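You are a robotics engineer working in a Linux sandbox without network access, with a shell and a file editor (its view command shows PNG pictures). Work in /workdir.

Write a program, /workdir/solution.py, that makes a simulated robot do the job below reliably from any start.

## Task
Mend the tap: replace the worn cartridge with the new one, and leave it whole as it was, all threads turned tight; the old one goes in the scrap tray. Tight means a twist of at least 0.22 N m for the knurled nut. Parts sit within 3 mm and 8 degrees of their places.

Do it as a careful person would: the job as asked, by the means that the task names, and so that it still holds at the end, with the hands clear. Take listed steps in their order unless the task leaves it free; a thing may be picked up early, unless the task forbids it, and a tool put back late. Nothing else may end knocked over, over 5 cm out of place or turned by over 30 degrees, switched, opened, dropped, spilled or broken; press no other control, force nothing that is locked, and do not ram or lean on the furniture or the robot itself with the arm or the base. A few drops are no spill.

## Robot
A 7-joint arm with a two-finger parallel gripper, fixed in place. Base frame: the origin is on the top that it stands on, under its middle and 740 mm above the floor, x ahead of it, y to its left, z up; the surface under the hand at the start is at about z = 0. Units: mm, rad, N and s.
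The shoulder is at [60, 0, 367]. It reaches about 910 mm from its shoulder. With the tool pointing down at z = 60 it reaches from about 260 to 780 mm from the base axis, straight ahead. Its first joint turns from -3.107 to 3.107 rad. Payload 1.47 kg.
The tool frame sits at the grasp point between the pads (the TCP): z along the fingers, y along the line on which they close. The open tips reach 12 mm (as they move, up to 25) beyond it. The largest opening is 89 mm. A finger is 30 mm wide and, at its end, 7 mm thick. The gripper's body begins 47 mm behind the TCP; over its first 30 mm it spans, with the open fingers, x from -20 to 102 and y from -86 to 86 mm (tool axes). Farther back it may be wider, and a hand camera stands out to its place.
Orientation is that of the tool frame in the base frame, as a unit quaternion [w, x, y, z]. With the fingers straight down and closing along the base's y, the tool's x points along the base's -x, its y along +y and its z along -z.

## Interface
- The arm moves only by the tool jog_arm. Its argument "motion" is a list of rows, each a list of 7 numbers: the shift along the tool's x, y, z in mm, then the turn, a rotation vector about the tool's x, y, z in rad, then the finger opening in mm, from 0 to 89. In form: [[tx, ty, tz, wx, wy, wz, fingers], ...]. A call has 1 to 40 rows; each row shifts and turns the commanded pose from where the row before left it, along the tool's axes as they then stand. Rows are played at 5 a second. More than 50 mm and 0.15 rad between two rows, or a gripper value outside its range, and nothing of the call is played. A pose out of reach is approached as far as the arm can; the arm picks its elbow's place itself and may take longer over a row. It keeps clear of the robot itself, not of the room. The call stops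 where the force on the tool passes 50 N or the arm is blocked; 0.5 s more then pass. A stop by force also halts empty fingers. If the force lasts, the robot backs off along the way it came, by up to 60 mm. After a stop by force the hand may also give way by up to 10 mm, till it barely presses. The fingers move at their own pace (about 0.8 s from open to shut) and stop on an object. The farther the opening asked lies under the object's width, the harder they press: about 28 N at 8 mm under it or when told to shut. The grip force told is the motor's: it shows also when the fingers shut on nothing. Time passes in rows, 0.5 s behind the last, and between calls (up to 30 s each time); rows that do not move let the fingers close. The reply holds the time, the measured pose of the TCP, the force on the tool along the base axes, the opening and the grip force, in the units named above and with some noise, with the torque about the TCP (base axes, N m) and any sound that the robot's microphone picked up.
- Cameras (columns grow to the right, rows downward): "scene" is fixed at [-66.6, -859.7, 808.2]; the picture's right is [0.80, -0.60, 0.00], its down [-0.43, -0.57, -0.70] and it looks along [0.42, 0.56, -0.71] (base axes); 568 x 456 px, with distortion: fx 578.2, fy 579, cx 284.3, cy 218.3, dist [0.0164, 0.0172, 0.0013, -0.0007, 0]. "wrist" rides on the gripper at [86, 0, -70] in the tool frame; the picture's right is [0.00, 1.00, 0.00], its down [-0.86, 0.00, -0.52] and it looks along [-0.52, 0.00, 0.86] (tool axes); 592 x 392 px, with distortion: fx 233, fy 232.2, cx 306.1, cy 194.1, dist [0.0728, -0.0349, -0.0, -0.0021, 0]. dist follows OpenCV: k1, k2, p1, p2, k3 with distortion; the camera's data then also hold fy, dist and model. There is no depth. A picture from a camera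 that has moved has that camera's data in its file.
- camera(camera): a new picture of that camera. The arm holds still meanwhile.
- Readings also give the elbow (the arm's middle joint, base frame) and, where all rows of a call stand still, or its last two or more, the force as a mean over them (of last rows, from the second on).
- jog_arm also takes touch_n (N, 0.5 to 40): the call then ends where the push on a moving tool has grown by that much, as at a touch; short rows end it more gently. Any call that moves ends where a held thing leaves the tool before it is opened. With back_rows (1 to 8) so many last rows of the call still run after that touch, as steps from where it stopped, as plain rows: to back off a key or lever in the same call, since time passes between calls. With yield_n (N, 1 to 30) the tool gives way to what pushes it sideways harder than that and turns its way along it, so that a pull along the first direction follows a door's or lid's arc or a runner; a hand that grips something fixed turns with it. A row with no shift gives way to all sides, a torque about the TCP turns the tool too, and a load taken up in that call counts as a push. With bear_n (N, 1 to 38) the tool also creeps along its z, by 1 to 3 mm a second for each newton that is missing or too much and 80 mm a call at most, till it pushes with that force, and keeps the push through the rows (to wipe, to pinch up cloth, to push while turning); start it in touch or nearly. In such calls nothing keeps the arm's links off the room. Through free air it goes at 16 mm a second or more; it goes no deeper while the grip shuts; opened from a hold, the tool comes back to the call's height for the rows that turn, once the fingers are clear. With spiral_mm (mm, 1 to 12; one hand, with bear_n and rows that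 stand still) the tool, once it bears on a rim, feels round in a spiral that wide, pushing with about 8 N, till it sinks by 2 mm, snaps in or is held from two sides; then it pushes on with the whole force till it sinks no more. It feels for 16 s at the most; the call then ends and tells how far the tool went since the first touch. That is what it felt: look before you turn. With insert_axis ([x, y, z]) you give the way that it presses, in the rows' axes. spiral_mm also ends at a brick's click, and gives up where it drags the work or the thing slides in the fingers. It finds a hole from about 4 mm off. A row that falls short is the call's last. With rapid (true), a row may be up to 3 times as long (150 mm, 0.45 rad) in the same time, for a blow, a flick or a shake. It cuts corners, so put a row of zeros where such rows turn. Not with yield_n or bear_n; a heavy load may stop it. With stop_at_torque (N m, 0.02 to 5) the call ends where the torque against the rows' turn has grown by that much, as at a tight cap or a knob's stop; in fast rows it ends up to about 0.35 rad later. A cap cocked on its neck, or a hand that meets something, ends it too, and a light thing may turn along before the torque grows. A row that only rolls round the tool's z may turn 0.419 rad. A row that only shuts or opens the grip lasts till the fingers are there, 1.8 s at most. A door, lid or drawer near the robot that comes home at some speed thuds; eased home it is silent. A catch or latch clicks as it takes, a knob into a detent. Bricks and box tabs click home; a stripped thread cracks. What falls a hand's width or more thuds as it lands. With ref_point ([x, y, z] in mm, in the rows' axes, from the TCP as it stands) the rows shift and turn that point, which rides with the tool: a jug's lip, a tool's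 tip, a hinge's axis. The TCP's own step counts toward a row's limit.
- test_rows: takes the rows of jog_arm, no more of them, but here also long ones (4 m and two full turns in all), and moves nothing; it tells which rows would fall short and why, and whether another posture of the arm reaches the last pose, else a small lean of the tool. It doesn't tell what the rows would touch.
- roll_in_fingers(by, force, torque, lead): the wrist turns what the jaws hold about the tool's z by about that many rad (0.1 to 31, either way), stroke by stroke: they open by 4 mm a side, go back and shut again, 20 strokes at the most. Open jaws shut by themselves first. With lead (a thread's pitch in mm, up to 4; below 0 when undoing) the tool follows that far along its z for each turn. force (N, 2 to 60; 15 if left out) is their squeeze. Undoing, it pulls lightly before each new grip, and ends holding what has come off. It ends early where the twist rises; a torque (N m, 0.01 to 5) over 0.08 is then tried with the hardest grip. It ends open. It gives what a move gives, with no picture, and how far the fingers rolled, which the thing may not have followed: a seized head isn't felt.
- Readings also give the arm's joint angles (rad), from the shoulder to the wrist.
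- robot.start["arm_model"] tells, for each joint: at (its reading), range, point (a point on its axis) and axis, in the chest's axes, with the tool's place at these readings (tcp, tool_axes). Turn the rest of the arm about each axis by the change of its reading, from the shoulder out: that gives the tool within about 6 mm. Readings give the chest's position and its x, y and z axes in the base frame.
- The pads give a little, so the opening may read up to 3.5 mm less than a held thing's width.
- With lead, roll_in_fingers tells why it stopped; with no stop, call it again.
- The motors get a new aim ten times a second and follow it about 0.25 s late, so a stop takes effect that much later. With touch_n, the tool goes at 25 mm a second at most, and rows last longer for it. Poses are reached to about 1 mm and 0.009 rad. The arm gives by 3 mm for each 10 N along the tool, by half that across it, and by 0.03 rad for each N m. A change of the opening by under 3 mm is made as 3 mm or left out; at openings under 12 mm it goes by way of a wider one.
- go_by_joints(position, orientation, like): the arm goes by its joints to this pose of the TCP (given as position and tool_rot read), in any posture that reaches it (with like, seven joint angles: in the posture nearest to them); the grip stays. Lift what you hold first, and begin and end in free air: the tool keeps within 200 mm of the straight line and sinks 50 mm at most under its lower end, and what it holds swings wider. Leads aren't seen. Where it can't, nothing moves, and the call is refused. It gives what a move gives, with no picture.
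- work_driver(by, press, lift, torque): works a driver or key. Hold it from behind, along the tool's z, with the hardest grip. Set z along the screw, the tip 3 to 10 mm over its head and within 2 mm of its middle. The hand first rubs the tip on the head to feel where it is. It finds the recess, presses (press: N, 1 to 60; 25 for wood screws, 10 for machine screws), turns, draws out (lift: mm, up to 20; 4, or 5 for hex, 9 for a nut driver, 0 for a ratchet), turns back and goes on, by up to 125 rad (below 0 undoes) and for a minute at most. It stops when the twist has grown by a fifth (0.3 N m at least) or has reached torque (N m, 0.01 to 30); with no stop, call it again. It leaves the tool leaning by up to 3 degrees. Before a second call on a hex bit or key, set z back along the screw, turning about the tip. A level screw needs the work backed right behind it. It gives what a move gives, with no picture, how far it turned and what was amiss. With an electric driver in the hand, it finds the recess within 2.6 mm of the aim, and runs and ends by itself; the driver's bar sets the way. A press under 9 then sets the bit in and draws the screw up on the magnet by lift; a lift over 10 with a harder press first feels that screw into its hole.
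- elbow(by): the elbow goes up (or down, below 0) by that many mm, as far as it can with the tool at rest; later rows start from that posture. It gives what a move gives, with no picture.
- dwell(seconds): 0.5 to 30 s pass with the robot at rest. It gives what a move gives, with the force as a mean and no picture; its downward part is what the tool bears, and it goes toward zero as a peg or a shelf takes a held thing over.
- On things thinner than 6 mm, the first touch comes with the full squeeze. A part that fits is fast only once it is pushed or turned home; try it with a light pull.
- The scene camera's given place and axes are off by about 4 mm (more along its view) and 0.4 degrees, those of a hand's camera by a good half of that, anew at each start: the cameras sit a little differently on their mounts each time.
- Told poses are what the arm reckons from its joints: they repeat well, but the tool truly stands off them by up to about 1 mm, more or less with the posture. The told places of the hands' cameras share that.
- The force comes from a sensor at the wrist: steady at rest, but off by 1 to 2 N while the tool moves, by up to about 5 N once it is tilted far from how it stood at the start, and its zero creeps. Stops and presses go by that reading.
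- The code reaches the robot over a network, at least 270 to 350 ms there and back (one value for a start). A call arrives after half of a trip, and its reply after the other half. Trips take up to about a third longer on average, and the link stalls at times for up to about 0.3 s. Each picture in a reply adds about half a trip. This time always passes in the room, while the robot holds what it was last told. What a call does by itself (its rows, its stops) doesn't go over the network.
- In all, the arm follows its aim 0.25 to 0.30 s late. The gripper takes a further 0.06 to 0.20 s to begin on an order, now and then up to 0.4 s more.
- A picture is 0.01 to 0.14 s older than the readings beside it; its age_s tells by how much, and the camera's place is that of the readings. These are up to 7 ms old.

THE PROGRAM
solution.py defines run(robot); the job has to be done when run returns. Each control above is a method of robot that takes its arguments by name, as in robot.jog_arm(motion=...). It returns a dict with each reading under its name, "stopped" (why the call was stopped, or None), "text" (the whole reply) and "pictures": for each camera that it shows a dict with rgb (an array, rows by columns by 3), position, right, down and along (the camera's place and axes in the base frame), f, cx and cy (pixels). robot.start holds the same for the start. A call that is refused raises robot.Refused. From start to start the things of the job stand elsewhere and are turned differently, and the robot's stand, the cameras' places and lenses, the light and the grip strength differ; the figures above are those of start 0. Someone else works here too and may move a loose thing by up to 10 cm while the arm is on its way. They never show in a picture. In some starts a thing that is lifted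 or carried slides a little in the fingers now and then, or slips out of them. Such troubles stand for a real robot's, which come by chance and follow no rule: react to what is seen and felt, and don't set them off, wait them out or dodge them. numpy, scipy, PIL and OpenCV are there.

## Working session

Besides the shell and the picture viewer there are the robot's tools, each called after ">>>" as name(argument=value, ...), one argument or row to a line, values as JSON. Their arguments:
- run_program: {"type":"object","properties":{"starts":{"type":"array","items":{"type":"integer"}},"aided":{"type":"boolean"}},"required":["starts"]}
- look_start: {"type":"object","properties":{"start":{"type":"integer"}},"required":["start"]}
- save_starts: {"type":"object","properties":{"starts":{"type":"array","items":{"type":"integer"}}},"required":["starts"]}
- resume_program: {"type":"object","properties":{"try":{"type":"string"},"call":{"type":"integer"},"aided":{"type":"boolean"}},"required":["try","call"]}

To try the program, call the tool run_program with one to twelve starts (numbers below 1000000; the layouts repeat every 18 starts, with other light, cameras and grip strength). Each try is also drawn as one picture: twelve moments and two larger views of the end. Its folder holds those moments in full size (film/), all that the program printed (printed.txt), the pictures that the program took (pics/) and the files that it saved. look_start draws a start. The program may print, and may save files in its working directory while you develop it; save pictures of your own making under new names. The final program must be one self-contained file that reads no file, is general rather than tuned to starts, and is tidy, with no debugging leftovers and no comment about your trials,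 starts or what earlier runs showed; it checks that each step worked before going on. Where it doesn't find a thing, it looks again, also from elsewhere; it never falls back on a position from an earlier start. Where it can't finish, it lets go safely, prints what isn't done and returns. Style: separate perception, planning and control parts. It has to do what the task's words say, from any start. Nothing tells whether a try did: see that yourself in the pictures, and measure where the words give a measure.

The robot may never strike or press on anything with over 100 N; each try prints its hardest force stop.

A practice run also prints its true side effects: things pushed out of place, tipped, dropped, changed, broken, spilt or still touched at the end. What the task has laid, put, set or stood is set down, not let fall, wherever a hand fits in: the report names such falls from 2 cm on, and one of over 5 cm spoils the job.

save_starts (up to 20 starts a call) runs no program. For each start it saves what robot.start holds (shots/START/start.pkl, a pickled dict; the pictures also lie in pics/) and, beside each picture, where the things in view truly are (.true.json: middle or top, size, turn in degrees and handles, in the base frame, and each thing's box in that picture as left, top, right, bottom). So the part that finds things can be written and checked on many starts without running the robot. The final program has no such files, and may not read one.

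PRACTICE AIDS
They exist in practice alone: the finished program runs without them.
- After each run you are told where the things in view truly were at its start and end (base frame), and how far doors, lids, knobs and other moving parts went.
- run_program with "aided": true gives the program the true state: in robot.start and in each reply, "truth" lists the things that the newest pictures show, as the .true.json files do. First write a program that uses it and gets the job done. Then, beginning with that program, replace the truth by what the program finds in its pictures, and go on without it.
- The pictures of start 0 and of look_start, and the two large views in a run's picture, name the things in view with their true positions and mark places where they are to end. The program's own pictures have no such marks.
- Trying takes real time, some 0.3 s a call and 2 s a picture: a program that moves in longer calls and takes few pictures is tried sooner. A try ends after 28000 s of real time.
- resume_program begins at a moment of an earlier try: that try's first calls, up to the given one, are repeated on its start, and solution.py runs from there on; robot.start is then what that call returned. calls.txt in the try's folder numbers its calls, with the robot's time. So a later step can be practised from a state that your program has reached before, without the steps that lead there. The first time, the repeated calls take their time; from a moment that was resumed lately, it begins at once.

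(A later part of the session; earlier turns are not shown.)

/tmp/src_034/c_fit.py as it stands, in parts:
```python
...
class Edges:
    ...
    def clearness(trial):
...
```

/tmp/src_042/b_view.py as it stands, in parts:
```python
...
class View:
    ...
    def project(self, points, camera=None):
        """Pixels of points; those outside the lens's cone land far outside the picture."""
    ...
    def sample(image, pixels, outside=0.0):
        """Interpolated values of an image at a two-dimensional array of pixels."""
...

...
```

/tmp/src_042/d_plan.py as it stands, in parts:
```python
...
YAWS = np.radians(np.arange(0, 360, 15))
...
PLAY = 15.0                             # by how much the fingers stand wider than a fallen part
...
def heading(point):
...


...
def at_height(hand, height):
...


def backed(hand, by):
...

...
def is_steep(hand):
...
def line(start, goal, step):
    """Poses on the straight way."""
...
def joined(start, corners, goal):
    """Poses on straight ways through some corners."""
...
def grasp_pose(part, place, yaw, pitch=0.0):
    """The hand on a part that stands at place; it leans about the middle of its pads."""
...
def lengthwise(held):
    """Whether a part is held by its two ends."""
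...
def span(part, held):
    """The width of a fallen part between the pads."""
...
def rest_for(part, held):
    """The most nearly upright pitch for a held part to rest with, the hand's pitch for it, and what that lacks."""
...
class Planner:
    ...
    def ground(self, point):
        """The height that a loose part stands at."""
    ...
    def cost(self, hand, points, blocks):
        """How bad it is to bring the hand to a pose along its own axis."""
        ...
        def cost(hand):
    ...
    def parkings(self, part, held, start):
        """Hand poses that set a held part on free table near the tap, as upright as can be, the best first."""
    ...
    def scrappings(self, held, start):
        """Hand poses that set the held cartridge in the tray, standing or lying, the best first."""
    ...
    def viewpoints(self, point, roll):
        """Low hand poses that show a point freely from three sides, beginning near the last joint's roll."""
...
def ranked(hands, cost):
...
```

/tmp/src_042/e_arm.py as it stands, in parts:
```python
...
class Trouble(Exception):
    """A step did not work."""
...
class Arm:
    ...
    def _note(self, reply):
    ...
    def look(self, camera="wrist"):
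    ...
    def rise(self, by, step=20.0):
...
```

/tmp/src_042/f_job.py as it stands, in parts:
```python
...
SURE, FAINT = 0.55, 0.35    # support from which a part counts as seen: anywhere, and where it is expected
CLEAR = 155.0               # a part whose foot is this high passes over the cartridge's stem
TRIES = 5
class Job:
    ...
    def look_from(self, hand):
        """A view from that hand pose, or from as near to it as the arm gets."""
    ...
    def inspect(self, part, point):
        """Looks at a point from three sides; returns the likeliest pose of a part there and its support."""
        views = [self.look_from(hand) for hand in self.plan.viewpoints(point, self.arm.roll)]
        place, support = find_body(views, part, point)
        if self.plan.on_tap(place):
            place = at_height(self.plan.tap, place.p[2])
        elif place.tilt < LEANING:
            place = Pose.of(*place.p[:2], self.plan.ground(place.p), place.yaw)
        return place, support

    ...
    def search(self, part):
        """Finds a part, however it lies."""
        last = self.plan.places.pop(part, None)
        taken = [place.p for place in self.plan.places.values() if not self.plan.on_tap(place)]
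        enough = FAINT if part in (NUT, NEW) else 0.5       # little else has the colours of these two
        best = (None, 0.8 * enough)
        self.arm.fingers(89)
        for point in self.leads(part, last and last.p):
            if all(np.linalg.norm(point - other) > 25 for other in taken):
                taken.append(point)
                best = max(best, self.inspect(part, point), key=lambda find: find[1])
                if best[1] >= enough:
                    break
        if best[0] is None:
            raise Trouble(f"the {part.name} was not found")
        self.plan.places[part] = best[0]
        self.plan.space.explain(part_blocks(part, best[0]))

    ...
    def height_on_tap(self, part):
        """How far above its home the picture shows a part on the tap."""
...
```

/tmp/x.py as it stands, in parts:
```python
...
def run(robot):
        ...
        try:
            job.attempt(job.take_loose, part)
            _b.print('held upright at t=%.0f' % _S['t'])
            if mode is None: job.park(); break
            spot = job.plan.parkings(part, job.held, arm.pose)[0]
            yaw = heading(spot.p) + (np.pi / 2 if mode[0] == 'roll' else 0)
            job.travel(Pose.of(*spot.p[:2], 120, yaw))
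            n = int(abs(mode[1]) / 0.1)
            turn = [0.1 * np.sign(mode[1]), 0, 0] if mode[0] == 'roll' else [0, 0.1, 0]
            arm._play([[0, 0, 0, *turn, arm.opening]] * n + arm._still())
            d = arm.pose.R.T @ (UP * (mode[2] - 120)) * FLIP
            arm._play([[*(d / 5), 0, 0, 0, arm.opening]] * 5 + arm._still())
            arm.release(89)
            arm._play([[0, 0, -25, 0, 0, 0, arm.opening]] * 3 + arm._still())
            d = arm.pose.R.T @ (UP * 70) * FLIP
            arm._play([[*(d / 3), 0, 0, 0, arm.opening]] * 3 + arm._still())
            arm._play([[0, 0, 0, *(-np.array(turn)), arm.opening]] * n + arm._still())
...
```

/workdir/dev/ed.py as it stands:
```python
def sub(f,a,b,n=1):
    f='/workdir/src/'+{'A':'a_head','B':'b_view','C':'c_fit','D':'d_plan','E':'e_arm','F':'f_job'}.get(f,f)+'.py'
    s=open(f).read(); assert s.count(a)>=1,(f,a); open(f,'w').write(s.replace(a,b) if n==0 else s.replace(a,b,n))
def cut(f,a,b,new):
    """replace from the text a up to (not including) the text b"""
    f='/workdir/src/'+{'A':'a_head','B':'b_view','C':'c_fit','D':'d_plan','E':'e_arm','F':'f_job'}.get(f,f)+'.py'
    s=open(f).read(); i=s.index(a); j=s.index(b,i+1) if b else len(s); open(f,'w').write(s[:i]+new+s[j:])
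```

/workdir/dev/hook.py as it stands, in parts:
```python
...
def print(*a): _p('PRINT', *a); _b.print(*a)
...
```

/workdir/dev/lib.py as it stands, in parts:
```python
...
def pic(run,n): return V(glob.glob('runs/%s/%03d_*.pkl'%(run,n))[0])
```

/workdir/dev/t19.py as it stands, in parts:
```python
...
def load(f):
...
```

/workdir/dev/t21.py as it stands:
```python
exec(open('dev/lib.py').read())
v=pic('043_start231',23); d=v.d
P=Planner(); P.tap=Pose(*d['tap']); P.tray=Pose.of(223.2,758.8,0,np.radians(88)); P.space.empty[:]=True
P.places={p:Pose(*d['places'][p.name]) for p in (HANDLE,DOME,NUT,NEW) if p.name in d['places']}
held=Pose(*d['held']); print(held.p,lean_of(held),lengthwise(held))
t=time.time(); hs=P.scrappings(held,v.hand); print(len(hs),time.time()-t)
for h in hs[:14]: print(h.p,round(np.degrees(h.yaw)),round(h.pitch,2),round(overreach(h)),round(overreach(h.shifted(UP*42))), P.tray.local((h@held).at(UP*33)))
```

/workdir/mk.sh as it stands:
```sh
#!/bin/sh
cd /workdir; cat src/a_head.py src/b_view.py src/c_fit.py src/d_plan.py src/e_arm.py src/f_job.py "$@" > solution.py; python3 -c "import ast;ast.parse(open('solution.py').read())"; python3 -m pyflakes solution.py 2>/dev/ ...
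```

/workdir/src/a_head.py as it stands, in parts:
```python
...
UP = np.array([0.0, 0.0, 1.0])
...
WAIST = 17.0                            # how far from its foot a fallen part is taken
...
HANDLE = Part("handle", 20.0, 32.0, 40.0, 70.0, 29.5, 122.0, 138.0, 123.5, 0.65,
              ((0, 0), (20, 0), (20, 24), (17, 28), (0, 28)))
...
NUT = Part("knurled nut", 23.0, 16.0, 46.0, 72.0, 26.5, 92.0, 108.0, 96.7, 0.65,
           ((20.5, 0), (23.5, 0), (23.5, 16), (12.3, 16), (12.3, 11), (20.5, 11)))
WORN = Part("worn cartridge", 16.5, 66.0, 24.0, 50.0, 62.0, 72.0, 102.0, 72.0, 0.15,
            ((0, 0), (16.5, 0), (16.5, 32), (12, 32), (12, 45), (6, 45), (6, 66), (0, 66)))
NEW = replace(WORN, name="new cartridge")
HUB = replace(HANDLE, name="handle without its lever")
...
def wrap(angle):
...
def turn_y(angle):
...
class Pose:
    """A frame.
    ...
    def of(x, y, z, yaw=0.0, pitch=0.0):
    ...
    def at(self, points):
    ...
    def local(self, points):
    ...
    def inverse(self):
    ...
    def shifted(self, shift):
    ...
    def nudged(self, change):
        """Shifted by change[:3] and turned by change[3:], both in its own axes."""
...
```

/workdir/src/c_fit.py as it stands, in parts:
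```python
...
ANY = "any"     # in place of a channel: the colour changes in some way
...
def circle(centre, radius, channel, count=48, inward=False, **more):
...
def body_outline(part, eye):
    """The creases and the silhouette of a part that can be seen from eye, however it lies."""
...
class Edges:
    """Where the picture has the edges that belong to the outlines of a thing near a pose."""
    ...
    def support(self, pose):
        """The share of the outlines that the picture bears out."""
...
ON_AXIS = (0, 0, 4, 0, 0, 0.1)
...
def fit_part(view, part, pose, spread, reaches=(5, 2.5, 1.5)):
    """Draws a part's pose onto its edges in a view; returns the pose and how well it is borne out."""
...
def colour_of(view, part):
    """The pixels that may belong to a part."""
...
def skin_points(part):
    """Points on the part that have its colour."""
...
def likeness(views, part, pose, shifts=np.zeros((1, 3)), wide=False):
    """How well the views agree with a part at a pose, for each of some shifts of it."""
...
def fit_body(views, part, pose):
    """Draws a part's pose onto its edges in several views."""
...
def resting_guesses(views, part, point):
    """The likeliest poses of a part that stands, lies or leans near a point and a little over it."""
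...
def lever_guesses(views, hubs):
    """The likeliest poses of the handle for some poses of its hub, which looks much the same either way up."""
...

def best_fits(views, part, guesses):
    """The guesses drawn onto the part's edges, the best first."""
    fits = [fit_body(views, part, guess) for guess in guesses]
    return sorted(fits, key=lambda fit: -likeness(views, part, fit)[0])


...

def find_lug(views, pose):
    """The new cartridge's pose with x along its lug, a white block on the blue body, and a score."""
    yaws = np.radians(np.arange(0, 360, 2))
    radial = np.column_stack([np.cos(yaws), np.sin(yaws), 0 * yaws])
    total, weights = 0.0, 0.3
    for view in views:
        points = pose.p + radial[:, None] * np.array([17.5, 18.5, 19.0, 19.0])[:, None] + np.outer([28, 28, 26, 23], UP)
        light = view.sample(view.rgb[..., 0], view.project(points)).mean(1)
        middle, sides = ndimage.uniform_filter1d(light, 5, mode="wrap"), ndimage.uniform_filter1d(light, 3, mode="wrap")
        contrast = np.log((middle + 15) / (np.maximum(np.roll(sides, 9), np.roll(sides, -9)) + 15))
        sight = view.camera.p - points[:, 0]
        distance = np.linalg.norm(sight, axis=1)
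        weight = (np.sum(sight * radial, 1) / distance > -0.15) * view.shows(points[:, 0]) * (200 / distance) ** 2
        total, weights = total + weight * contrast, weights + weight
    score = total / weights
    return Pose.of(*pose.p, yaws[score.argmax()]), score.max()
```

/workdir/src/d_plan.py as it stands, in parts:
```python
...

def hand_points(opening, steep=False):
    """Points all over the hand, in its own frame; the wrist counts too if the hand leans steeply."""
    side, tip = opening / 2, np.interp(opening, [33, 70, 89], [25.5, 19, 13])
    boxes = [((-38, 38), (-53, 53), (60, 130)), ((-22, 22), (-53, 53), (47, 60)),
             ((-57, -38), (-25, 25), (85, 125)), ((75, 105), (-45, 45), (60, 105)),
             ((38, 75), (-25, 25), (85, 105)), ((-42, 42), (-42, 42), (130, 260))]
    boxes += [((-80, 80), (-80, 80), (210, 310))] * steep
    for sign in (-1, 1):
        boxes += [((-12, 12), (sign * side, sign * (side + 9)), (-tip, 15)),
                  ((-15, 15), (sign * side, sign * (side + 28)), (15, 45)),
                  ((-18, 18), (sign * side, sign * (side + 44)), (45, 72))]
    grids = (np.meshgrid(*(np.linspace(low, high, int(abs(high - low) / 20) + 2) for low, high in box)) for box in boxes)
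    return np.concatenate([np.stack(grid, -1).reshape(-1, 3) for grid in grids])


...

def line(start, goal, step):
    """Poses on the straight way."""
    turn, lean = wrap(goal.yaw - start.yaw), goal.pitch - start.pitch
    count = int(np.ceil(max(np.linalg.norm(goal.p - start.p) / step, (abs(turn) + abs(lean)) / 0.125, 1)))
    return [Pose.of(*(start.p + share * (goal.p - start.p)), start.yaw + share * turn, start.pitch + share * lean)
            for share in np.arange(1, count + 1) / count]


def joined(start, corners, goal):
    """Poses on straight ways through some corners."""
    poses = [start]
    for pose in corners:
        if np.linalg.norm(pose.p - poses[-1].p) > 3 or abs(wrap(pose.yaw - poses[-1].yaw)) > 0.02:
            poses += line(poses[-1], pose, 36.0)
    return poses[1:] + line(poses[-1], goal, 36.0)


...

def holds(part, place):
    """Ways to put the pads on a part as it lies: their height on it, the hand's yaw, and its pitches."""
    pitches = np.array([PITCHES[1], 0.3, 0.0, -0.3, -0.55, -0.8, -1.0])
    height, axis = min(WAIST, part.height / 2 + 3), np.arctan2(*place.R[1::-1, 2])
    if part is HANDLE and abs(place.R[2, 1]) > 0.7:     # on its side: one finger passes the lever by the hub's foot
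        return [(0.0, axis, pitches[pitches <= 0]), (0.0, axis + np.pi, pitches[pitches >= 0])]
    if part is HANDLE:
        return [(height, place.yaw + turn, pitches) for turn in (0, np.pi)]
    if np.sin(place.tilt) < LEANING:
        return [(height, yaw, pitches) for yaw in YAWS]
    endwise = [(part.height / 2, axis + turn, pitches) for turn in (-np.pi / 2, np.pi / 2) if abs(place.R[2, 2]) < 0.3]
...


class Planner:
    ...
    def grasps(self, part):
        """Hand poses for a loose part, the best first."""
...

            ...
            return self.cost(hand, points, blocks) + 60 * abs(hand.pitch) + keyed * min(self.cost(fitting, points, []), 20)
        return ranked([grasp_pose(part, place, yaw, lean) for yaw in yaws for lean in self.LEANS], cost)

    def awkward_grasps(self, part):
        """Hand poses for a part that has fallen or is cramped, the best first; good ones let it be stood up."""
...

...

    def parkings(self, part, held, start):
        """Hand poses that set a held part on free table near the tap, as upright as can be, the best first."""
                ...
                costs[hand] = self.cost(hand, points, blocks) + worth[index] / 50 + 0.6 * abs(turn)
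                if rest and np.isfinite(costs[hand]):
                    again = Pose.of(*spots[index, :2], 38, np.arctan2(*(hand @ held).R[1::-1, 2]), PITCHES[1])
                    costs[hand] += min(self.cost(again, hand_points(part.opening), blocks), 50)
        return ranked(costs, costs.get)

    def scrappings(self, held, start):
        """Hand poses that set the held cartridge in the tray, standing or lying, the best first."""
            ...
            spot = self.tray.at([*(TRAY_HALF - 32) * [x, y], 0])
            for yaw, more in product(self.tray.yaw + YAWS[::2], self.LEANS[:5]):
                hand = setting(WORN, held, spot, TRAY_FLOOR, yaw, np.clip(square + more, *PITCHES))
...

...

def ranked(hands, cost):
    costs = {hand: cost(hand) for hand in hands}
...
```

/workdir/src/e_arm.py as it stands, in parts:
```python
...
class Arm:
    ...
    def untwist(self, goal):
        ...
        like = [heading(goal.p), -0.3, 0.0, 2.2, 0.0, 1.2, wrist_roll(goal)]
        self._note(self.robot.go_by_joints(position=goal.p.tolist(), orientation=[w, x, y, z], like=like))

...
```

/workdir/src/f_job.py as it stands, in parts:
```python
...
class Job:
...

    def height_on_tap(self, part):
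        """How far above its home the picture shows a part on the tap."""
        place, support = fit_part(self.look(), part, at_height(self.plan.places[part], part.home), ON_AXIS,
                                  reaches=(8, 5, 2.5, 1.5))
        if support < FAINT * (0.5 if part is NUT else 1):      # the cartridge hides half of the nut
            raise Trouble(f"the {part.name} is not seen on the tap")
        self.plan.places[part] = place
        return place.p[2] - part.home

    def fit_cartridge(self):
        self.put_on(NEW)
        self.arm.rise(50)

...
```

```bash
cd /workdir; cat > dev/t25.py <<'E'
exec(open('dev/lib.py').read())
R=json.load(open('/tmp/res_%s.json'%sys.argv[1])); part=HANDLE
rows=[]
for r in R:
    q=Pose(np.array(r[8]),np.array(r[9])); vs=[pic(r[0],r[1]+k) for k in range(3)]
    def sup(q): return np.mean([Edges(v,q,[body_outline(part,q.local(v.camera.p))],2).support(q) for v in vs])
    s=sup(q); sh=np.array([[np.cos(a),np.sin(a),0] for a in np.arange(8)*np.pi/4])
    c7=np.mean([sup(q.shifted(7*d)) for d in sh]); c25=np.mean([sup(q.shifted(25*d)) for d in sh])
    l=likeness(vs,part,q)[0]; lc=likeness(vs,part,q,7*sh).mean(); lc2=likeness(vs,part,q,25*sh).mean()
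    rows.append((r,dict(s=s,s7=s-c7,s25=s-c25,l=l,l7=l-lc,l25=l-lc2)))
for k in rows[0][1]:
    f=lambda rs:' '.join('%d'%(100*x) for x in sorted(m[k] for r,m in rs))
    print(k,'ok  ',f([x for x in rows if x[0][2]])); print(k,'near',f([x for x in rows if not x[0][2] and x[0][7]])); print(k,'far ',f([x for x in rows if not x[0][2] and not x[0][7]]))
E
python3 dev/t25.py new
```

```text
s ok   20 29 35 39 44 44 47 48 48 49 52 52 52 53 54 54 54 54 55 55 55 56 56 56 57 58 58 58 58 58 59 59 59 59 59 59 60 60 60 60 60 60 60 60 60 60 60 61 61 61 62 62 63 64 65 68
s near 22 22 23 26 28 29 33 33 33 35 36 37 38 40 53 55
s far  18 25 25 29 31 32 32 32 33 33 34 34 34 35 36 36 37 38 38 38 38 39 39 39 40 40 40 41 41 45
s7 ok   1 8 9 15 20 22 22 24 25 25 26 27 29 30 30 31 31 31 31 32 32 32 32 33 33 33 34 34 34 34 34 34 35 35 35 35 35 36 37 38 38 39 39 39 40 40 41 41 41 41 42 42 42 43 44 48
s7 near 1 1 4 6 6 7 8 10 11 12 12 14 16 26 34 37
s7 far  1 2 3 3 4 4 5 5 5 5 5 6 6 6 6 6 7 7 7 8 8 9 9 9 10 11 11 11 13 16
s25 ok   5 9 18 26 27 27 31 31 33 35 35 36 36 36 37 38 38 38 38 38 38 39 39 39 39 40 40 40 41 41 41 41 41 42 42 42 42 43 44 44 44 45 45 45 45 46 46 47 47 47 48 48 50 50 50 53
s25 near 6 8 9 10 10 11 12 12 14 16 16 18 22 25 32 34
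s25 far  3 3 7 7 7 8 9 10 11 11 11 12 12 13 13 13 13 13 14 14 14 14 15 15 16 16 17 18 18 19
l ok   39 47 56 58 58 59 59 59 60 61 61 61 62 62 62 62 62 62 63 63 64 64 67 69 70 74 75 77 79 80 80 83 83 83 83 83 84 84 84 85 85 85 85 85 85 85 86 86 86 86 87 87 87 88 88 88
l near 34 34 35 36 39 43 43 51 53 57 62 63 70 71 78 80
l far  44 46 51 51 53 53 53 54 54 55 56 56 56 57 58 60 60 62 65 65 67 67 68 69 70 71 71 72 73 73
l7 ok   2 8 12 14 14 16 16 17 17 17 17 17 19 19 20 20 21 21 21 21 22 22 22 23 26 27 27 30 30 34 34 34 34 36 36 37 37 37 37 37 37 37 38 38 38 39 39 39 40 40 40 40 40 40 41 42
l7 near 5 6 6 7 8 8 9 9 9 12 12 14 18 18 20 23
l7 far  4 5 5 5 5 6 6 6 6 6 6 6 7 7 7 7 7 8 8 8 8 8 9 9 9 10 11 12 12 14
l25 ok   13 27 31 34 34 34 35 35 35 37 37 38 38 39 39 39 40 40 41 41 42 42 44 44 45 45 48 54 56 56 56 57 57 57 57 58 58 58 58 59 59 60 61 61 61 63 63 64 64 64 64 65 65 66 66 66
l25 near 10 13 14 17 18 19 22 22 23 23 31 32 33 42 43 44
l25 far  9 11 11 11 13 13 16 16 17 17 17 17 17 17 17 18 19 19 20 21 21 22 23 24 24 25 26 26 26 26
```

```bash
cd /workdir; cat > /tmp/e2.py <<'E'
exec(open('/workdir/dev/ed.py').read())
cut('C','def best_fits(','def find_lug(','''def clearness(views, part, pose):
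    """How much better the views bear out a part at a pose than a little beside it, where edges fit by chance."""
    beside = [pose.shifted(shift) for shift in circle(np.zeros(3), 7.0, ANY, 6).points]
    gains, colours = [], []
    for view in views:
        outline = body_outline(part, pose.local(view.camera.p))
        support, *chance = (Edges(view, trial, [outline], 2).support(trial) for trial in [pose] + beside)
        gains.append(support - np.mean(chance))
        colours.append(view.sample(colour_of(view, part), view.project(pose.at(skin_points(part)))[None]))
    return np.mean(gains) * min(np.mean(colours) / 0.5, 1)


def best_fits(views, part, guesses):
    """The guesses drawn onto the part's edges, the best first."""
    fits = [fit_body(views, part, guess) for guess in guesses]
    return sorted(fits, key=lambda fit: -likeness(views, part, fit)[0] - clearness(views, part, fit))


def find_body(views, part, point):
    """The pose of a part near a point, however it lies, and its clearness."""
    found = []
    for _ in range(2):
        guesses = resting_guesses(views, part, point)
        if part is HANDLE:
            guesses += lever_guesses(views, best_fits(views, HUB, resting_guesses(views, HUB, point))[:2])
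        found = best_fits(views, part, guesses + found)[:1]
        aside = (found[0].at(UP * WAIST) - point) * [1, 1, 0]
        if np.linalg.norm(aside) < 15:
            break
        point = point + aside
    return found[0], clearness(views, part, found[0])


''')
E
python3 /tmp/e2.py; (J=2 python3 dev/t23.py H new2 > /tmp/o_H.txt 2>&1; for p in D W N C; do J=2 python3 dev/t23.py $p new2$p > /tmp/o_$p.txt 2>&1; done; cat /tmp/o_[HDWNC].txt)
```

```text
Still running in the background as job /tmp/bash_jobs.1000/8e51f219e727 (pid 8755).
```

```bash
cd /workdir; cat > /tmp/e3.py <<'E'
exec(open('/workdir/dev/ed.py').read())
sub('D','''product(self.tray.yaw + YAWS[::2], self.LEANS[:5]):''','''product(self.tray.yaw + YAWS[::2], self.LEANS + (0.5, -0.5)):''')
sub('E','''        self._note(self.robot.go_by_joints(position=goal.p.tolist(), orientation=[w, x, y, z], like=like))''',
'''        with suppress(self.robot.Refused):
            self._note(self.robot.go_by_joints(position=goal.p.tolist(), orientation=[w, x, y, z], like=like))''')
cut('F','''    def height_on_tap(''','''    def fit_cartridge''','''    def height_on_tap(self, part):
        """How far above its home the camera shows a part on the tap; against glare it looks again from higher up."""
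        for _ in range(3):
            place, support = fit_part(self.look(), part, at_height(self.plan.places[part], part.home), ON_AXIS,
                                      reaches=(8, 5, 2.5, 1.5))
            if support >= FAINT * (0.5 if part is NUT else 1):      # the cartridge hides half of the nut
                self.plan.places[part] = place
                return place.p[2] - part.home
            self.arm.rise(15)
        raise Trouble(f"the {part.name} is not seen on the tap")

''')
E
python3 /tmp/e3.py; python3 dev/t21.py; cat /tmp/o_H.txt
```

```text
[-16.67  -0.22 -18.24] 1.5809922544026334 False
17 0.7244038581848145
[219.51 753.09  42.45] 58 -0.36 -4 -11 [13.07 -7.42 30.82]
[222.86 752.01  42.45] 88 -0.36 -8 -14 [15.03  0.1  30.82]
[227.46 750.56  42.54] 118 -0.51 -8 -15 [12.11  7.11 34.3 ]
[218.19 750.99  42.54] 58 -0.51 -28 -36 [12.21 -6.93 34.3 ]
[222.77 749.53  42.54] 88 -0.51 -32 -41 [14.04  0.1  34.3 ]
[227.22 751.46  49.16] -62 0.49 -6 -13 [-12.11  -7.11  25.09]
[220.2  753.8   43.91] -122 0.34 0 -6 [-13.07   7.42  20.95]
[218.85 751.64  49.16] -122 0.49 -26 -33 [-12.21   6.93  25.09]
[223.1  752.97  43.91] -92 0.34 -4 -10 [-15.03  -0.1   20.95]
[223.01 750.43  49.16] -92 0.49 -30 -38 [-14.04  -0.1   25.09]
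[241.   749.8   49.16] -92 0.49 -27 -34 [-14.04 -18.1   25.09]
[205.02 751.06  49.16] -92 0.49 -34 -42 [-14.04  17.9   25.09]
[240.76 748.9   42.54] 88 -0.51 -29 -37 [ 14.04 -17.9   34.3 ]
[204.78 750.16  42.54] 88 -0.51 -36 -44 [14.04 18.1  34.3 ]
```

```bash
cat /tmp/o_[HDWNC].txt | cut -c1-900
```

```text
57 7 25
upright ok 22 39 43 45 46 46 47 47 48 48 49 50
side ok    40 41 45 48 49 51 52
other ok   
near wrong 
far wrong  0 0 0 0 0 0 0 0 0 0 0 0 0 0 0 0 0 0 0 0 0 1 1 3 4
[]
83 s
8 5 0
upright ok 38 38 39 43 47 47 47 49
side ok    
other ok   43 44 45 47 48
near wrong 
far wrong  
[]
21 s
upright ok 35 38 41 41 42 42 43 44 44 45 47 48
side ok    15 24 26 27 27 29 29 29 30 30 30 30 30 31 31 32 32 32 33 35 35 35 36 36 36 36 36 37 37 38
other ok   31 33 33 33 33 34 34 36 36 37 37 37 39 39 40 42 43 43 44 45 46 47
near wrong 6 7 8 12 13 22 32 42
far wrong  7 8 9 9 9 9 9 10 10 10 10 10 11 11 11 12 12 13 13 13 14 14 14 14 15 15 15 15 16 17
['042_start8:23 94/90 e8 s0.13', '043_start229:77 94/90 e12 s0.08', '041_start6:84 148/177 e18 s0.42', '042_start8:150 113/90 e33 s0.14', '042_start8:352 112/177 e36 s0.09', '041_start6:22 14/177 e54 s0.22', '041_start6:80 149/177 e14 s0.32', '042_start8:235 133/90 e52 s0.07']
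635 s
16 1 0
upright ok 46 49 49 50 51 52 53 53 55 55 55 56
side ok    
other ok   56
near wrong 
far wrong  
[]
20 s
44 9 0
upright ok 37 41 41 42 42 44 44 45 45 45 46 47
side ok    38 39 40 44 44 44 45 47 48
other ok   
near wrong 
far wrong  
[]
33 s
```

```bash
cd /workdir; python3 dev/t20.py 041_start6:84 041_start6:22 042_start8:23
```

```text
041_start6:84 sup 0.42 tilt 148/177 err [-13.6  -3.  -11.5] under -25.4 13.2s [0.6, 0.57, 0.57]
041_start6:22 sup 0.22 tilt 14/177 err [-50.8  14.1  11.4] under 9.7 13.0s [0.3, 0.4, 0.43]
042_start8:23 sup 0.13 tilt 94/90 err [-4.4  2.9  6.4] under 5.5 7.0s [0.39, 0.27, 0.39]
```

View /tmp/m.png

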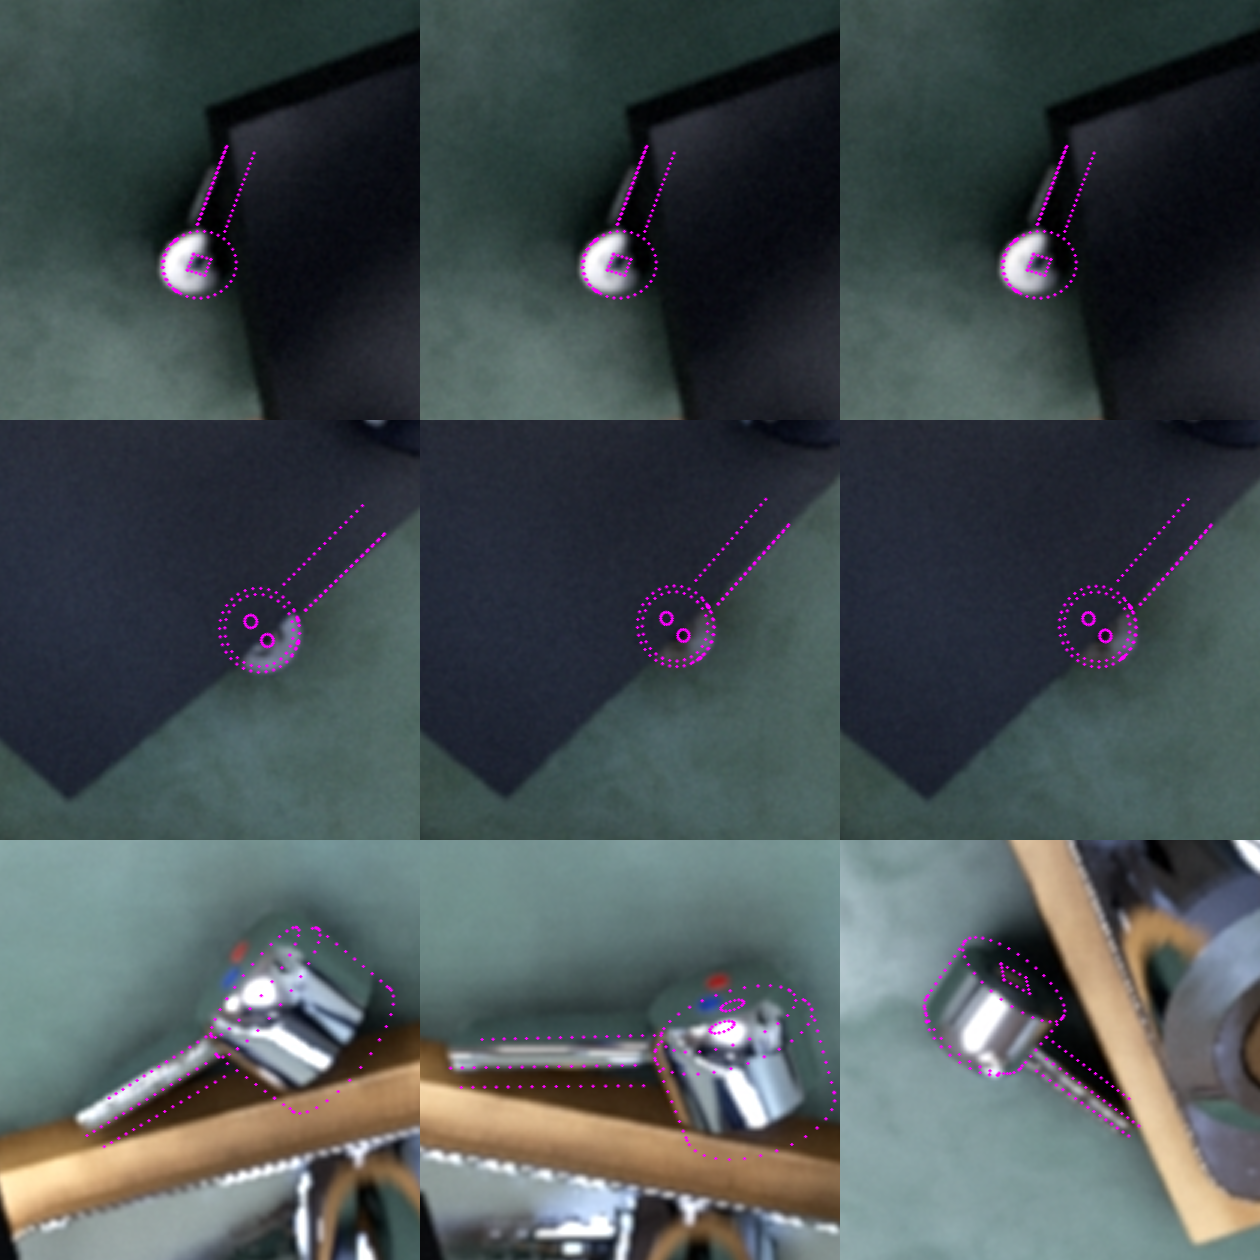

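```bash
cd /workdir; cat > /tmp/e4.py <<'E'
exec(open('/workdir/dev/ed.py').read())
cut('D','''    def awkward_grasps(''','''    def parkings(''','''    def awkward_costs(self, part, place):
        """Hand poses for a part that has fallen or is cramped, with their costs; good ones let it be stood up."""
        blocks, costs = self.blocks(without=part), {}
        for height, yaw, pitches in holds(part, place):
            pad = place.at(UP * height)
            for pitch in pitches:
                hand = backed(Pose.of(*pad[:2], max(pad[2], self.ground(pad) + 15), yaw, pitch), 18)
                held = hand.inverse() @ place
                inward = is_steep(hand) * (1 - np.cos(yaw - heading(hand.p)))
                costs[hand] = (self.cost(hand, hand_points(span(part, held) + PLAY, is_steep(hand)), blocks)
                               + 5 * abs(pitch) + 10 * lengthwise(held) + 40 * inward + righting_cost(part, place, held))
        return costs

    def awkward_grasps(self, part):
        return ranked(self.awkward_costs(part, self.places[part]))

''')
sub('D','''def holds(part, place):''','''def righting_cost(part, place, held):
    """How badly a hold on a part that lies at place serves to stand it up."""
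    if part is WORN:
        return 0.0
    rest, pitch, lack = rest_for(part, held)
    no_better = abs(rest) > max(place.tilt - 0.3, 0)
    on_lever = (turn_y(pitch) @ held.R)[2, 0] < -0.3
    return 35 * no_better + (200 * on_lever if part is HANDLE else 120 * lack)


def holds(part, place):''')
cut('D','''                if rest and np.isfinite(costs[hand]):''','''    def scrappings(''','''        if rest:        # it will still lie, and has to be taken again from there
            costs = {hand: costs[hand] + min(*self.awkward_costs(part, hand @ held).values(), 80)
                     for hand in ranked(costs)[:24]}
        return ranked(costs)

''')
sub('D','''        return ranked(costs, costs.get)''','''        return ranked(costs)''')
cut('D','''def ranked(''',None,'''def ranked(costs):
    """The hand poses of finite cost, the best first."""
    return sorted((hand for hand in costs if np.isfinite(costs[hand])), key=costs.get)
''')
sub('D','''        return ranked([grasp_pose(part, place, yaw, lean) for yaw in yaws for lean in self.LEANS], cost)''',
'''        hands = [grasp_pose(part, place, yaw, lean) for yaw in yaws for lean in self.LEANS]
        return ranked({hand: cost(hand) for hand in hands})''')
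sub('D','''def hand_points(''','''@cache
def hand_points(''')
sub('F','''        enough = FAINT if part in (NUT, NEW) else 0.5       # little else has the colours of these two
        best = (None, 0.8 * enough)
''','''        best = (None, PLAUSIBLE)
''')
sub('F','if best[1] >= enough:','if best[1] >= DISTINCT:')
sub('F','''CLEAR = 155.0 ''','''DISTINCT, PLAUSIBLE = 0.24, 0.18    # clearness of a find that ends a search, and of the best one that a search accepts
CLEAR = 155.0 ''')
sub('F','''a part there and its support."""
        views = [self.look_from(hand) for hand in self.plan.viewpoints(point, self.arm.roll)]
        place, support = find_body(views, part, point)''','''a part there and its clearness."""
        views = [self.look_from(hand) for hand in self.plan.viewpoints(point, self.arm.roll)]
        place, score = find_body(views, part, point)''')
sub('F','''place.yaw)
        return place, support''','''place.yaw)
        return place, score''')
E
python3 /tmp/e4.py; cp dev/x4.py /tmp/x.py; echo "PART=HANDLE; MODES=[('roll',1.11,50),('roll',1.41,80),('roll',-1.11,50),None]" >> /tmp/x.py; ./mk.sh dev/hook.py /tmp/x.py
```

```text
(no output)
```

>>> run_program(
  starts=[3,8,13,16],
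  aided=true,
)

```text
start 3: the program crashed; ended at 581 s after 184 calls; force stops 0; side effects: none; picture: runs/044_start3/film.png
truly, at the start (base frame, mm): new cartridge middle [480.0, -446.0, 33.0], turned -35.0 degrees; dome cover middle [400.0, -325.0, 104.0], turned 180.0 degrees; tap handle middle [400.0, -298.0, 138.0], turned 180.0 degrees; scrap top [640.0, -244.0, 4.0], turned -151.0 degrees
truly, at the end (base frame, mm): new cartridge middle [480.0, -446.0, 33.0], turned -35.0 degrees; tap handle middle [441.0, -38.0, 16.0], turned -138.0 degrees; scrap top [640.0, -244.0, 4.0], turned -151.0 degrees; scrap tray middle [640.0, -244.0, 13.0], turned -151.0 degrees
Mishap: the handle slipped out of the fingers.
held upright at t=567
Traceback (most recent call last):
  File "solution.py", line 2092, in run
    arm._play([[0, 0, 0, *turn, arm.opening]] * n + arm._still())
    ~~~~~~~~~^^^^^^^^^^^^^^^^^^^^^^^^^^^^^^^^^^^^^^^^^^^^^^^^^^^^
  File "solution.py", line 1279, in _play
    if self._note(self.robot.jog_arm(motion=rows[first:first + 40], **options)):
       ~~~~~~~~~~^^^^^^^^^^^^^^^^^^^^^^^^^^^^^^^^^^^^^^^^^^^^^^^^^^^^^^^^^^^^^^
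  File "solution.py", line 2002, in _note
    return _note0(self, reply)
  File "solution.py", line 1256, in _note
    raise Dropped(part)
<run_path>.Dropped: the handle slipped out of the fingers

During handling of the above exception, another exception occurred:

Traceback (most recent call last):
  File "solution.py", line 2103, in run
    except Dropped as e: job.recover(e)
                         ~~~~~~~~~~~^^^
  File "solution.py", line 2054, in _w
    r = fn(self, *a, **k)
  File "solution.py", line 1738, in recover
    self.arm.move(self.above(hand))
    ~~~~~~~~~~~~~^^^^^^^^^^^^^^^^^^
  File "solution.py", line 1309, in move
    self.follow(line(self.pose, goal, step))
    ~~~~~~~~~~~^^^^^^^^^^^^^^^^^^^^^^^^^^^^^
  File "solution.py", line 1302, in follow
    stop = self._go(poses, 45.0)
  File "solution.py", line 1294, in _go
    stop = self._play(self._rows(poses) + self._still(), **options)
  File "solution.py", line 1279, in _play
    if self._note(self.robot.jog_arm(motion=rows[first:first + 40], **options)):
                  ~~~~~~~~~~~~~~~~~~^^^^^^^^^^^^^^^^^^^^^^^^^^^^^^^^^^^^^^^^^^
Refused: row 1 steps farther than a row can; nothing moved

start 8: the program ran to its end; ended at 436 s after 145 calls; force stops 0; side effects: none; picture: runs/044_start8/film.png
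truly, at the start (base frame, mm): new cartridge middle [706.0, 92.0, 33.0], turned -73.0 degrees; dome cover middle [550.0, 275.0, 104.0], turned 0.0 degrees; tap handle middle [550.0, 248.0, 138.0], turned 0.0 degrees; scrap top [297.0, 328.0, 4.0], turned 9.0 degrees; scrap tray middle [297.0, 328.0, 13.0], turned 9.0 degrees
truly, at the end (base frame, mm): new cartridge middle [706.0, 92.0, 33.0], turned -73.0 degrees; dome cover middle [550.0, 275.0, 104.0], turned 0.0 degrees; tap handle middle [656.0, 122.0, 16.0], turned -165.0 degrees; scrap tray middle [297.0, 328.0, 13.0], turned 9.0 degrees; tap leaflet middle [404.0, 532.0, 133.0], turned 2.0 degrees
held upright at t=97
('roll', 1.11, 50) found with tilt 88; held upright at t=412
EXC Refused('row 1 steps farther than a row can; nothing moved')
t 435.4 looks 40

start 13: the program ran to its end; ended at 910 s after 301 calls; force stops 0; side effects: none; picture: runs/044_start13/film.png
truly, at the start (base frame, mm): new cartridge middle [350.0, 50.0, 33.0], turned 148.0 degrees; dome cover middle [407.0, -53.0, 104.0], turned -135.0 degrees; tap handle middle [387.0, -34.0, 138.0], turned -135.0 degrees; scrap top [557.0, 192.0, 4.0], turned -121.0 degrees; tap leaflet middle [672.0, -69.0, 133.0], turned -120.0 degrees; tool box lid middle [282.0, -565.0, 167.0], turned to -0.0 degrees (shut 0.0, open 105.0)
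truly, at the end (base frame, mm): new cartridge middle [350.0, 50.0, 33.0], turned 148.0 degrees; dome cover middle [407.0, -53.0, 104.0], turned -135.0 degrees; tap handle middle [448.0, 137.0, 16.0], turned 17.0 degrees; worn cartridge middle [406.0, -52.0, 105.0], turned -135.0 degrees; scrap top [572.0, 191.0, 4.0], turned -121.0 degrees; scrap tray middle [572.0, 191.0, 13.0], turned -121.0 degrees; tap leaflet middle [672.0, -69.0, 133.0], turned -120.0 degrees
truly, parts that move: tool box lid turns from 0 (shut) to 105 (open) degrees: -0 at the start, -0 to -0 on the way, -0 at the end
held upright at t=100
('roll', 1.11, 50) found with tilt 91; held upright at t=405
('roll', 1.41, 80) found with tilt 178; held upright at t=890
EXC Refused('row 1 steps farther than a row can; nothing moved')
t 909.4 looks 77

start 16: the program ran to its end; ended at 420 s after 174 calls; force stops 0; side effects: none; picture: runs/044_start16/film.png
truly, at the start (base frame, mm): new cartridge middle [210.0, -112.0, 33.0], turned -170.0 degrees; dome cover middle [442.0, -18.0, 104.0], turned -135.0 degrees; tap handle middle [423.0, 2.0, 138.0], turned -135.0 degrees; scrap top [657.0, 234.0, 4.0], turned -133.0 degrees
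truly, at the end (base frame, mm): dome cover middle [442.0, -18.0, 104.0], turned -135.0 degrees; tap handle middle [347.0, 106.0, 16.0], turned -164.0 degrees; worn cartridge middle [441.0, -17.0, 105.0], turned -135.0 degrees; scrap top [657.0, 234.0, 4.0], turned -133.0 degrees; scrap tray middle [657.0, 234.0, 13.0], turned -133.0 degrees; tap leaflet middle [728.0, -12.0, 133.0], turned -124.0 degrees
held upright at t=89
('roll', 1.11, 50) found with tilt 90; Mishap: the handle slipped out of the fingers.
held upright at t=315
('roll', 1.41, 80) found with tilt 0; held upright at t=398
EXC Refused('row 1 steps farther than a row can; nothing moved')
t 419.8 looks 42
```

```bash
cd /workdir; for s in 8 16; do grep -A14 Traceback runs/044_start$s/log.txt | grep -v '\^\^\|~~' | cut -c1-150 | head -12; done; for s in 3 8 13 16; do echo "== $s"; dev/sum.sh 044_start$s; done
```

```text
Traceback (most recent call last):
  File "solution.py", line 2101, in run
    job.recover(Dropped(part))
  File "solution.py", line 2054, in _w
    r = fn(self, *a, **k)
  File "solution.py", line 1738, in recover
    self.arm.move(self.above(hand))
  File "solution.py", line 1309, in move
    self.follow(line(self.pose, goal, step))
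  File "solution.py", line 1302, in follow
    stop = self._go(poses, 45.0)
  File "solution.py", line 1294, in _go
Traceback (most recent call last):
  File "solution.py", line 2101, in run
    job.recover(Dropped(part))
  File "solution.py", line 2054, in _w
    r = fn(self, *a, **k)
  File "solution.py", line 1738, in recover
    self.arm.move(self.above(hand))
  File "solution.py", line 1309, in move
    self.follow(line(self.pose, goal, step))
  File "solution.py", line 1302, in follow
    stop = self._go(poses, 45.0)
  File "solution.py", line 1294, in _go
== 3
raise_elbow t=0
PRINT Mishap: the handle slipped out of the fingers.
raise_elbow t=66
raise_elbow t=85
  [3 looks] #12 body handle [463.6 -89.7   0. ] sup 0.19 tilt 177 TRUE (177, ([-10.3, -24.9,  -1.5]))
raise_elbow t=167
  [2 looks] #23 body handle [ 399.6 -241.7    0. ] sup 0.14 tilt 45 TRUE (177, ([ -83.6, -266. ,   25.6]))
raise_elbow t=266
  [1 looks] #28 body handle [439.5 -55.7   0. ] sup 0.35 tilt 177 TRUE (177, ([-10. , -24.6,  -0.8]))
take_awkward t=287 handle -> [435.1 -65.5  33. ] y66 p-0 r-1.3
set_down t=322 [ 400.4 -104.3   35.4] y66 p2 r-1.4
  [1 looks] #33 body handle [ 391.  -105.5    0. ] sup 0.36 tilt 177 TRUE (177, ([ -9.8, -24.8,  -1. ]))
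take_awkward t=359 handle -> [403.8 -97.7  30.6] y66 p30 r-1.4
set_down t=408 [ 561.  -104.    30.2] y-3 p-58 r-0.2
  [1 looks] #38 body handle [563.1 -56.5   0. ] sup 0.24 tilt 89 TRUE (90, ([ 16.2, -21.3,   2.9]))
take_awkward t=448 handle -> [563.2 -87.7  36.7] y36 p-0 r-0.8
raise_elbow t=448
set_down t=494 [ 576.2 -104.    18.6] y-2 p-60 r-0.2
  [1 looks] #43 body handle [594.4 -97.2  -0. ] sup 0.38 tilt 1 TRUE (0, ([ -6.5, -25.5,  -0.2]))
take_standing t=534 handle
== 8
raise_elbow t=0
set_down t=66 [529.5 134.4  29.6] y30 p-0 r-0.2
take_standing t=78 handle
| SHORT row 11 (row 11: the arm is stretched; short by 1.0 mm and 0.087 rad) [528.4 134.4 120.7]
| SHORT row 3 (row 3: the arm is stretched; short by 14.0 mm and 0.0 rad) [526.5 133.3  93.3]
| SHORT row 1 (row 1: the arm is stretched; short by 25.0 mm and 0.0 rad) [526.6 133.3  93.8]
FORCED DROP ('roll', 1.11, 50)
  [5 looks] #29 body handle [553.6 109.5   0. ] sup 0.27 tilt 88 TRUE (90, ([21.9, 15.8,  3.6]))
take_awkward t=283 handle -> [505.2 136.2  37. ] y-57 p-0 r1.3
raise_elbow t=283
set_down t=337 [606.6 148.3  19. ] y15 p-60 r-0.0
  [1 looks] #34 body handle [626.  145.6   0. ] sup 0.36 tilt 1 TRUE (0, ([-11.7,  24.1,  -0. ]))
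take_standing t=376 handle
| SHORT row 9 (row 9: the arm is stretched; short by 1.0 mm and 0.087 rad) [569.5 134.3 120.4]
| SHORT row 1 (row 1: the arm is stretched; short by 27.0 mm and 0.0 rad) [567.1 133.8  80.6]
FORCED DROP ('roll', 1.41, 80)
== 13
set_down t=68 [386.9 147.   29. ] y-45 p-0 r1.2
take_standing t=80 handle
FORCED DROP ('roll', 1.11, 50)
  [1 looks] #15 body handle [417.4 214.8   0. ] sup 0.01 tilt 43 TRUE (90, ([107.6, 105.1,  31.8]))
raise_elbow t=151
  [3 looks] #22 body handle [209.4 278.8   0. ] sup 0.11 tilt 57 TRUE (90, ([-191.4,  226.1,   22.4]))
raise_elbow t=270
  [1 looks] #29 body handle [353.4  90.8   0. ] sup 0.28 tilt 91 TRUE (90, ([-23.4,  12.8,   3.5]))
take_awkward t=286 handle -> [355.9 111.   37.8] y-117 p-0 r2.4
set_down t=330 [507.8 352.   18.7] y38 p-60 r-0.0
  [1 looks] #34 body handle [512.2 371.5   0. ] sup 0.40 tilt 0 TRUE (0, ([  6.7, -26.3,  -0.3]))
take_standing t=370 handle
| SHORT row 2 (row 2: the arm is stretched; short by 20.0 mm and 0.0 rad) [414.1 180.4  85. ]
FORCED DROP ('roll', 1.41, 80)
  [5 looks] #56 body handle [262.2  64.3   0. ] sup 0.35 tilt 178 TRUE (177, ([23.9, 15.3, -1.3]))
take_awkward t=598 handle -> [266.9  70.3  33. ] y33 p-0 r-0.2
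set_down t=637 [326.6 166.7  36.3] y63 p-2 r-0.5
  [1 looks] #61 body handle [318.5 166.6   0. ] sup 0.39 tilt 177 TRUE (177, ([12.9, 24.8, -1.3]))
take_awkward t=673 handle -> [322.6 157.8  30.6] y-118 p30 r2.6
set_down t=722 [473.8 313.5  30.2] y46 p-58 r-0.2
raise_elbow t=740
raise_elbow t=758
  [1 looks] #66 body handle [503.3 298.6   0. ] sup 0.35 tilt 90 TRUE (90, ([ 1.5, 26.8,  3.8]))
take_awkward t=766 handle -> [485.6 307.9  37.9] y-4 p-0 r0.7
raise_elbow t=766
set_down t=810 [525.9 355.7  18.9] y28 p-60 r0.2
raise_elbow t=828
untwist t=834 [351.8 227.5 420. ] y38 p-0 r0.0
  [1 looks] #71 body handle [544.6 357.2   0. ] sup 0.46 tilt 1 TRUE (0, ([-22.9,  15.3,  -0.1]))
take_standing t=861 handle
| SHORT row 2 (row 2: the arm would meet the robot's body; short by 8.0 mm and 0.0 rad) [373.3 132.   70.1]
| SHORT row 2 (row 2: the arm would meet the robot's body; short by 0.0 mm and 0.087 rad) [373.6 131.8 140.6]
FORCED DROP ('roll', -1.11, 50)
== 16
set_down t=56 [341.8  82.5  29.3] y15 p0 r0.0
take_standing t=69 handle
FORCED DROP ('roll', 1.11, 50)
  [1 looks] #15 body handle [332.1  61.6   0. ] sup 0.43 tilt 90 TRUE (90, ([-5. , 26.9,  2.8]))
take_awkward t=138 handle -> [326.2  67.3  36.9] y9 p-0 r0.1
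set_down t=182 [503.7 286.3  18.5] y42 p-60 r-0.2
  [1 looks] #20 body handle [523.  287.3  -0. ] sup 0.49 tilt 1 TRUE (0, ([-25.1,  10.8,  -1. ]))
take_standing t=222 handle
raise_elbow t=222
PRINT Mishap: the handle slipped out of the fingers.
  [1 looks] #28 body handle [512.2 321.1  -0. ] sup 0.52 tilt 1 TRUE (0, ([-21.8,  16.2,  -1.2]))
take_standing t=283 handle
FORCED DROP ('roll', 1.41, 80)
  [1 looks] #36 body handle [280.2  51.7   0. ] sup 0.49 tilt 0 TRUE (0, ([-15.6,  22.7,  -0.3]))
take_standing t=366 handle
| SHORT row 6 (row 6: the arm would meet the robot's body; short by 0.0 mm and 0.087 rad) [342.4  82.6 119.2]
| SHORT row 3 (row 3: joint 5 at its end (1 is at the shoulder); short by 25.0 mm and 0.0 rad) [319.1  76.7  92.6]
| SHORT row 1 (row 1: joint 5 at its end (1 is at the shoulder); short by 23.0 mm and 0.0 rad) [319.4  76.9  92.6]
| SHORT row 4 (row 4: the arm can't take that pose from this posture; short by 0.0 mm and 0.087 rad) [319.6  76.5  92.4]
FORCED DROP ('roll', -1.11, 50)
```

```bash
cd /workdir; cat > /tmp/e5.py <<'E'
exec(open('/workdir/dev/ed.py').read())
cut('D','def line(start','def joined(','''def line(start, goal, step):
    """Poses on the straight way; a sideways skew of the start wears off on it."""
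    turn, lean, skew = wrap(goal.yaw - start.yaw), goal.pitch - start.pitch, np.arcsin(start.R[2, 1])
    count = int(np.ceil(max(np.linalg.norm(goal.p - start.p) / step, (abs(turn) + abs(lean) + abs(skew)) / 0.125, 1)))
    poses = []
    for share in np.arange(1, count + 1) / count:
        pose = Pose.of(*(start.p + share * (goal.p - start.p)), start.yaw + share * turn, start.pitch + share * lean)
        poses.append(pose.nudged([0, 0, 0, (1 - share) * skew, 0, 0]))
    return poses


''')
E
python3 /tmp/e5.py; python3 - <<'E'
exec(open('/workdir/dev/lib.py').read())
for yaw,pitch,roll in ((0.3,0,0.3),(2,-1,0.1),(1,0.5,-0.15),(1,0,1.0)):
    s=Pose.of(0,0,0,yaw,pitch).nudged([0,0,0,roll,0,0]); g=Pose.of(10,0,0,yaw+0.1,pitch)
    ps=[s]+line(s,g,30)
    print([round(np.linalg.norm(Rotation.from_matrix(a.R.T@b.R).as_rotvec()),3) for a,b in zip(ps,ps[1:])], s.yaw-yaw, s.pitch-pitch)
E
sed -i 's/yaw = heading(spot.p) + (np.pi \/ 2 if mode\[0\] == .roll. else 0)/yaw = heading(spot.p) + (np.pi \/ 2 if mode[0] == "roll" else np.pi)/' dev/x4.py; grep -n "yaw = " dev/x4.py
```

```text
[np.float64(0.079), np.float64(0.079), np.float64(0.079), np.float64(0.079)] 5.551115123125783e-17 -0.0
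[np.float64(0.056)] 0.08422896049250506 -0.002274663318922787
[np.float64(0.087), np.float64(0.06)] 0.07233167543492147 0.004765582893612397
[np.float64(0.112), np.float64(0.112), np.float64(0.112), np.float64(0.112), np.float64(0.112), np.float64(0.112), np.float64(0.112), np.float64(0.112), np.float64(0.112)] 0.0 -0.0
18:            yaw = heading(spot.p) + (np.pi / 2 if mode[0] == "roll" else np.pi)
```

```bash
cd /workdir; cat > /tmp/e5.py <<'E'
exec(open('/workdir/dev/ed.py').read())
cut('D','def line(start','def joined(','''def line(start, goal, step):
    """Poses on the straight way; a sideways skew of the start wears off on it."""
    angles = np.array([start.yaw, np.arcsin(start.R[2, 1]), start.pitch])
    shift, turn = goal.p - start.p, wrap([goal.yaw, 0, goal.pitch] - angles)
    count = int(np.ceil(max(np.linalg.norm(shift) / step, np.abs(turn).sum() / 0.125, 1)))
    return [Pose(start.p + share * shift, Rotation.from_euler("ZXY", angles + share * turn).as_matrix())
            for share in np.arange(1, count + 1) / count]


''')
E
python3 /tmp/e5.py; python3 - <<'E'
exec(open('/workdir/dev/lib.py').read())
for yaw,pitch,roll in ((0.3,0,0.3),(2,-1,0.1),(1,0.5,-0.15),(3.1,0,0)):
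    s=Pose.of(0,0,0,yaw,pitch).nudged([0,0,0,roll,0,0]); g=Pose.of(10,0,0,yaw+0.1,pitch)
    ps=[s]+line(s,g,30)
    print([float(round(np.linalg.norm(Rotation.from_matrix(a.R.T@b.R).as_rotvec()),3)) for a,b in zip(ps,ps[1:])], np.abs(ps[-1].R-g.R).max())
E
sed -i 's/else np.pi)/else 0)/; s/else \[0, 0.1, 0\]/else [0, 0.1 * np.sign(mode[1]), 0]/' dev/x4.py
cp dev/x4.py /tmp/x.py; echo "PART=DOME; MODES=[('pitch',1.51,60),('pitch',1.71,75),('pitch',1.31,70),None]" >> /tmp/x.py; ./mk.sh dev/hook.py /tmp/x.py
```

```text
[0.079, 0.079, 0.079, 0.079] 1.1102230246251565e-16
[0.056] 1.6653345369377348e-16
[0.067, 0.067] 1.1102230246251565e-16
[0.1] 4.371503159461554e-16
```

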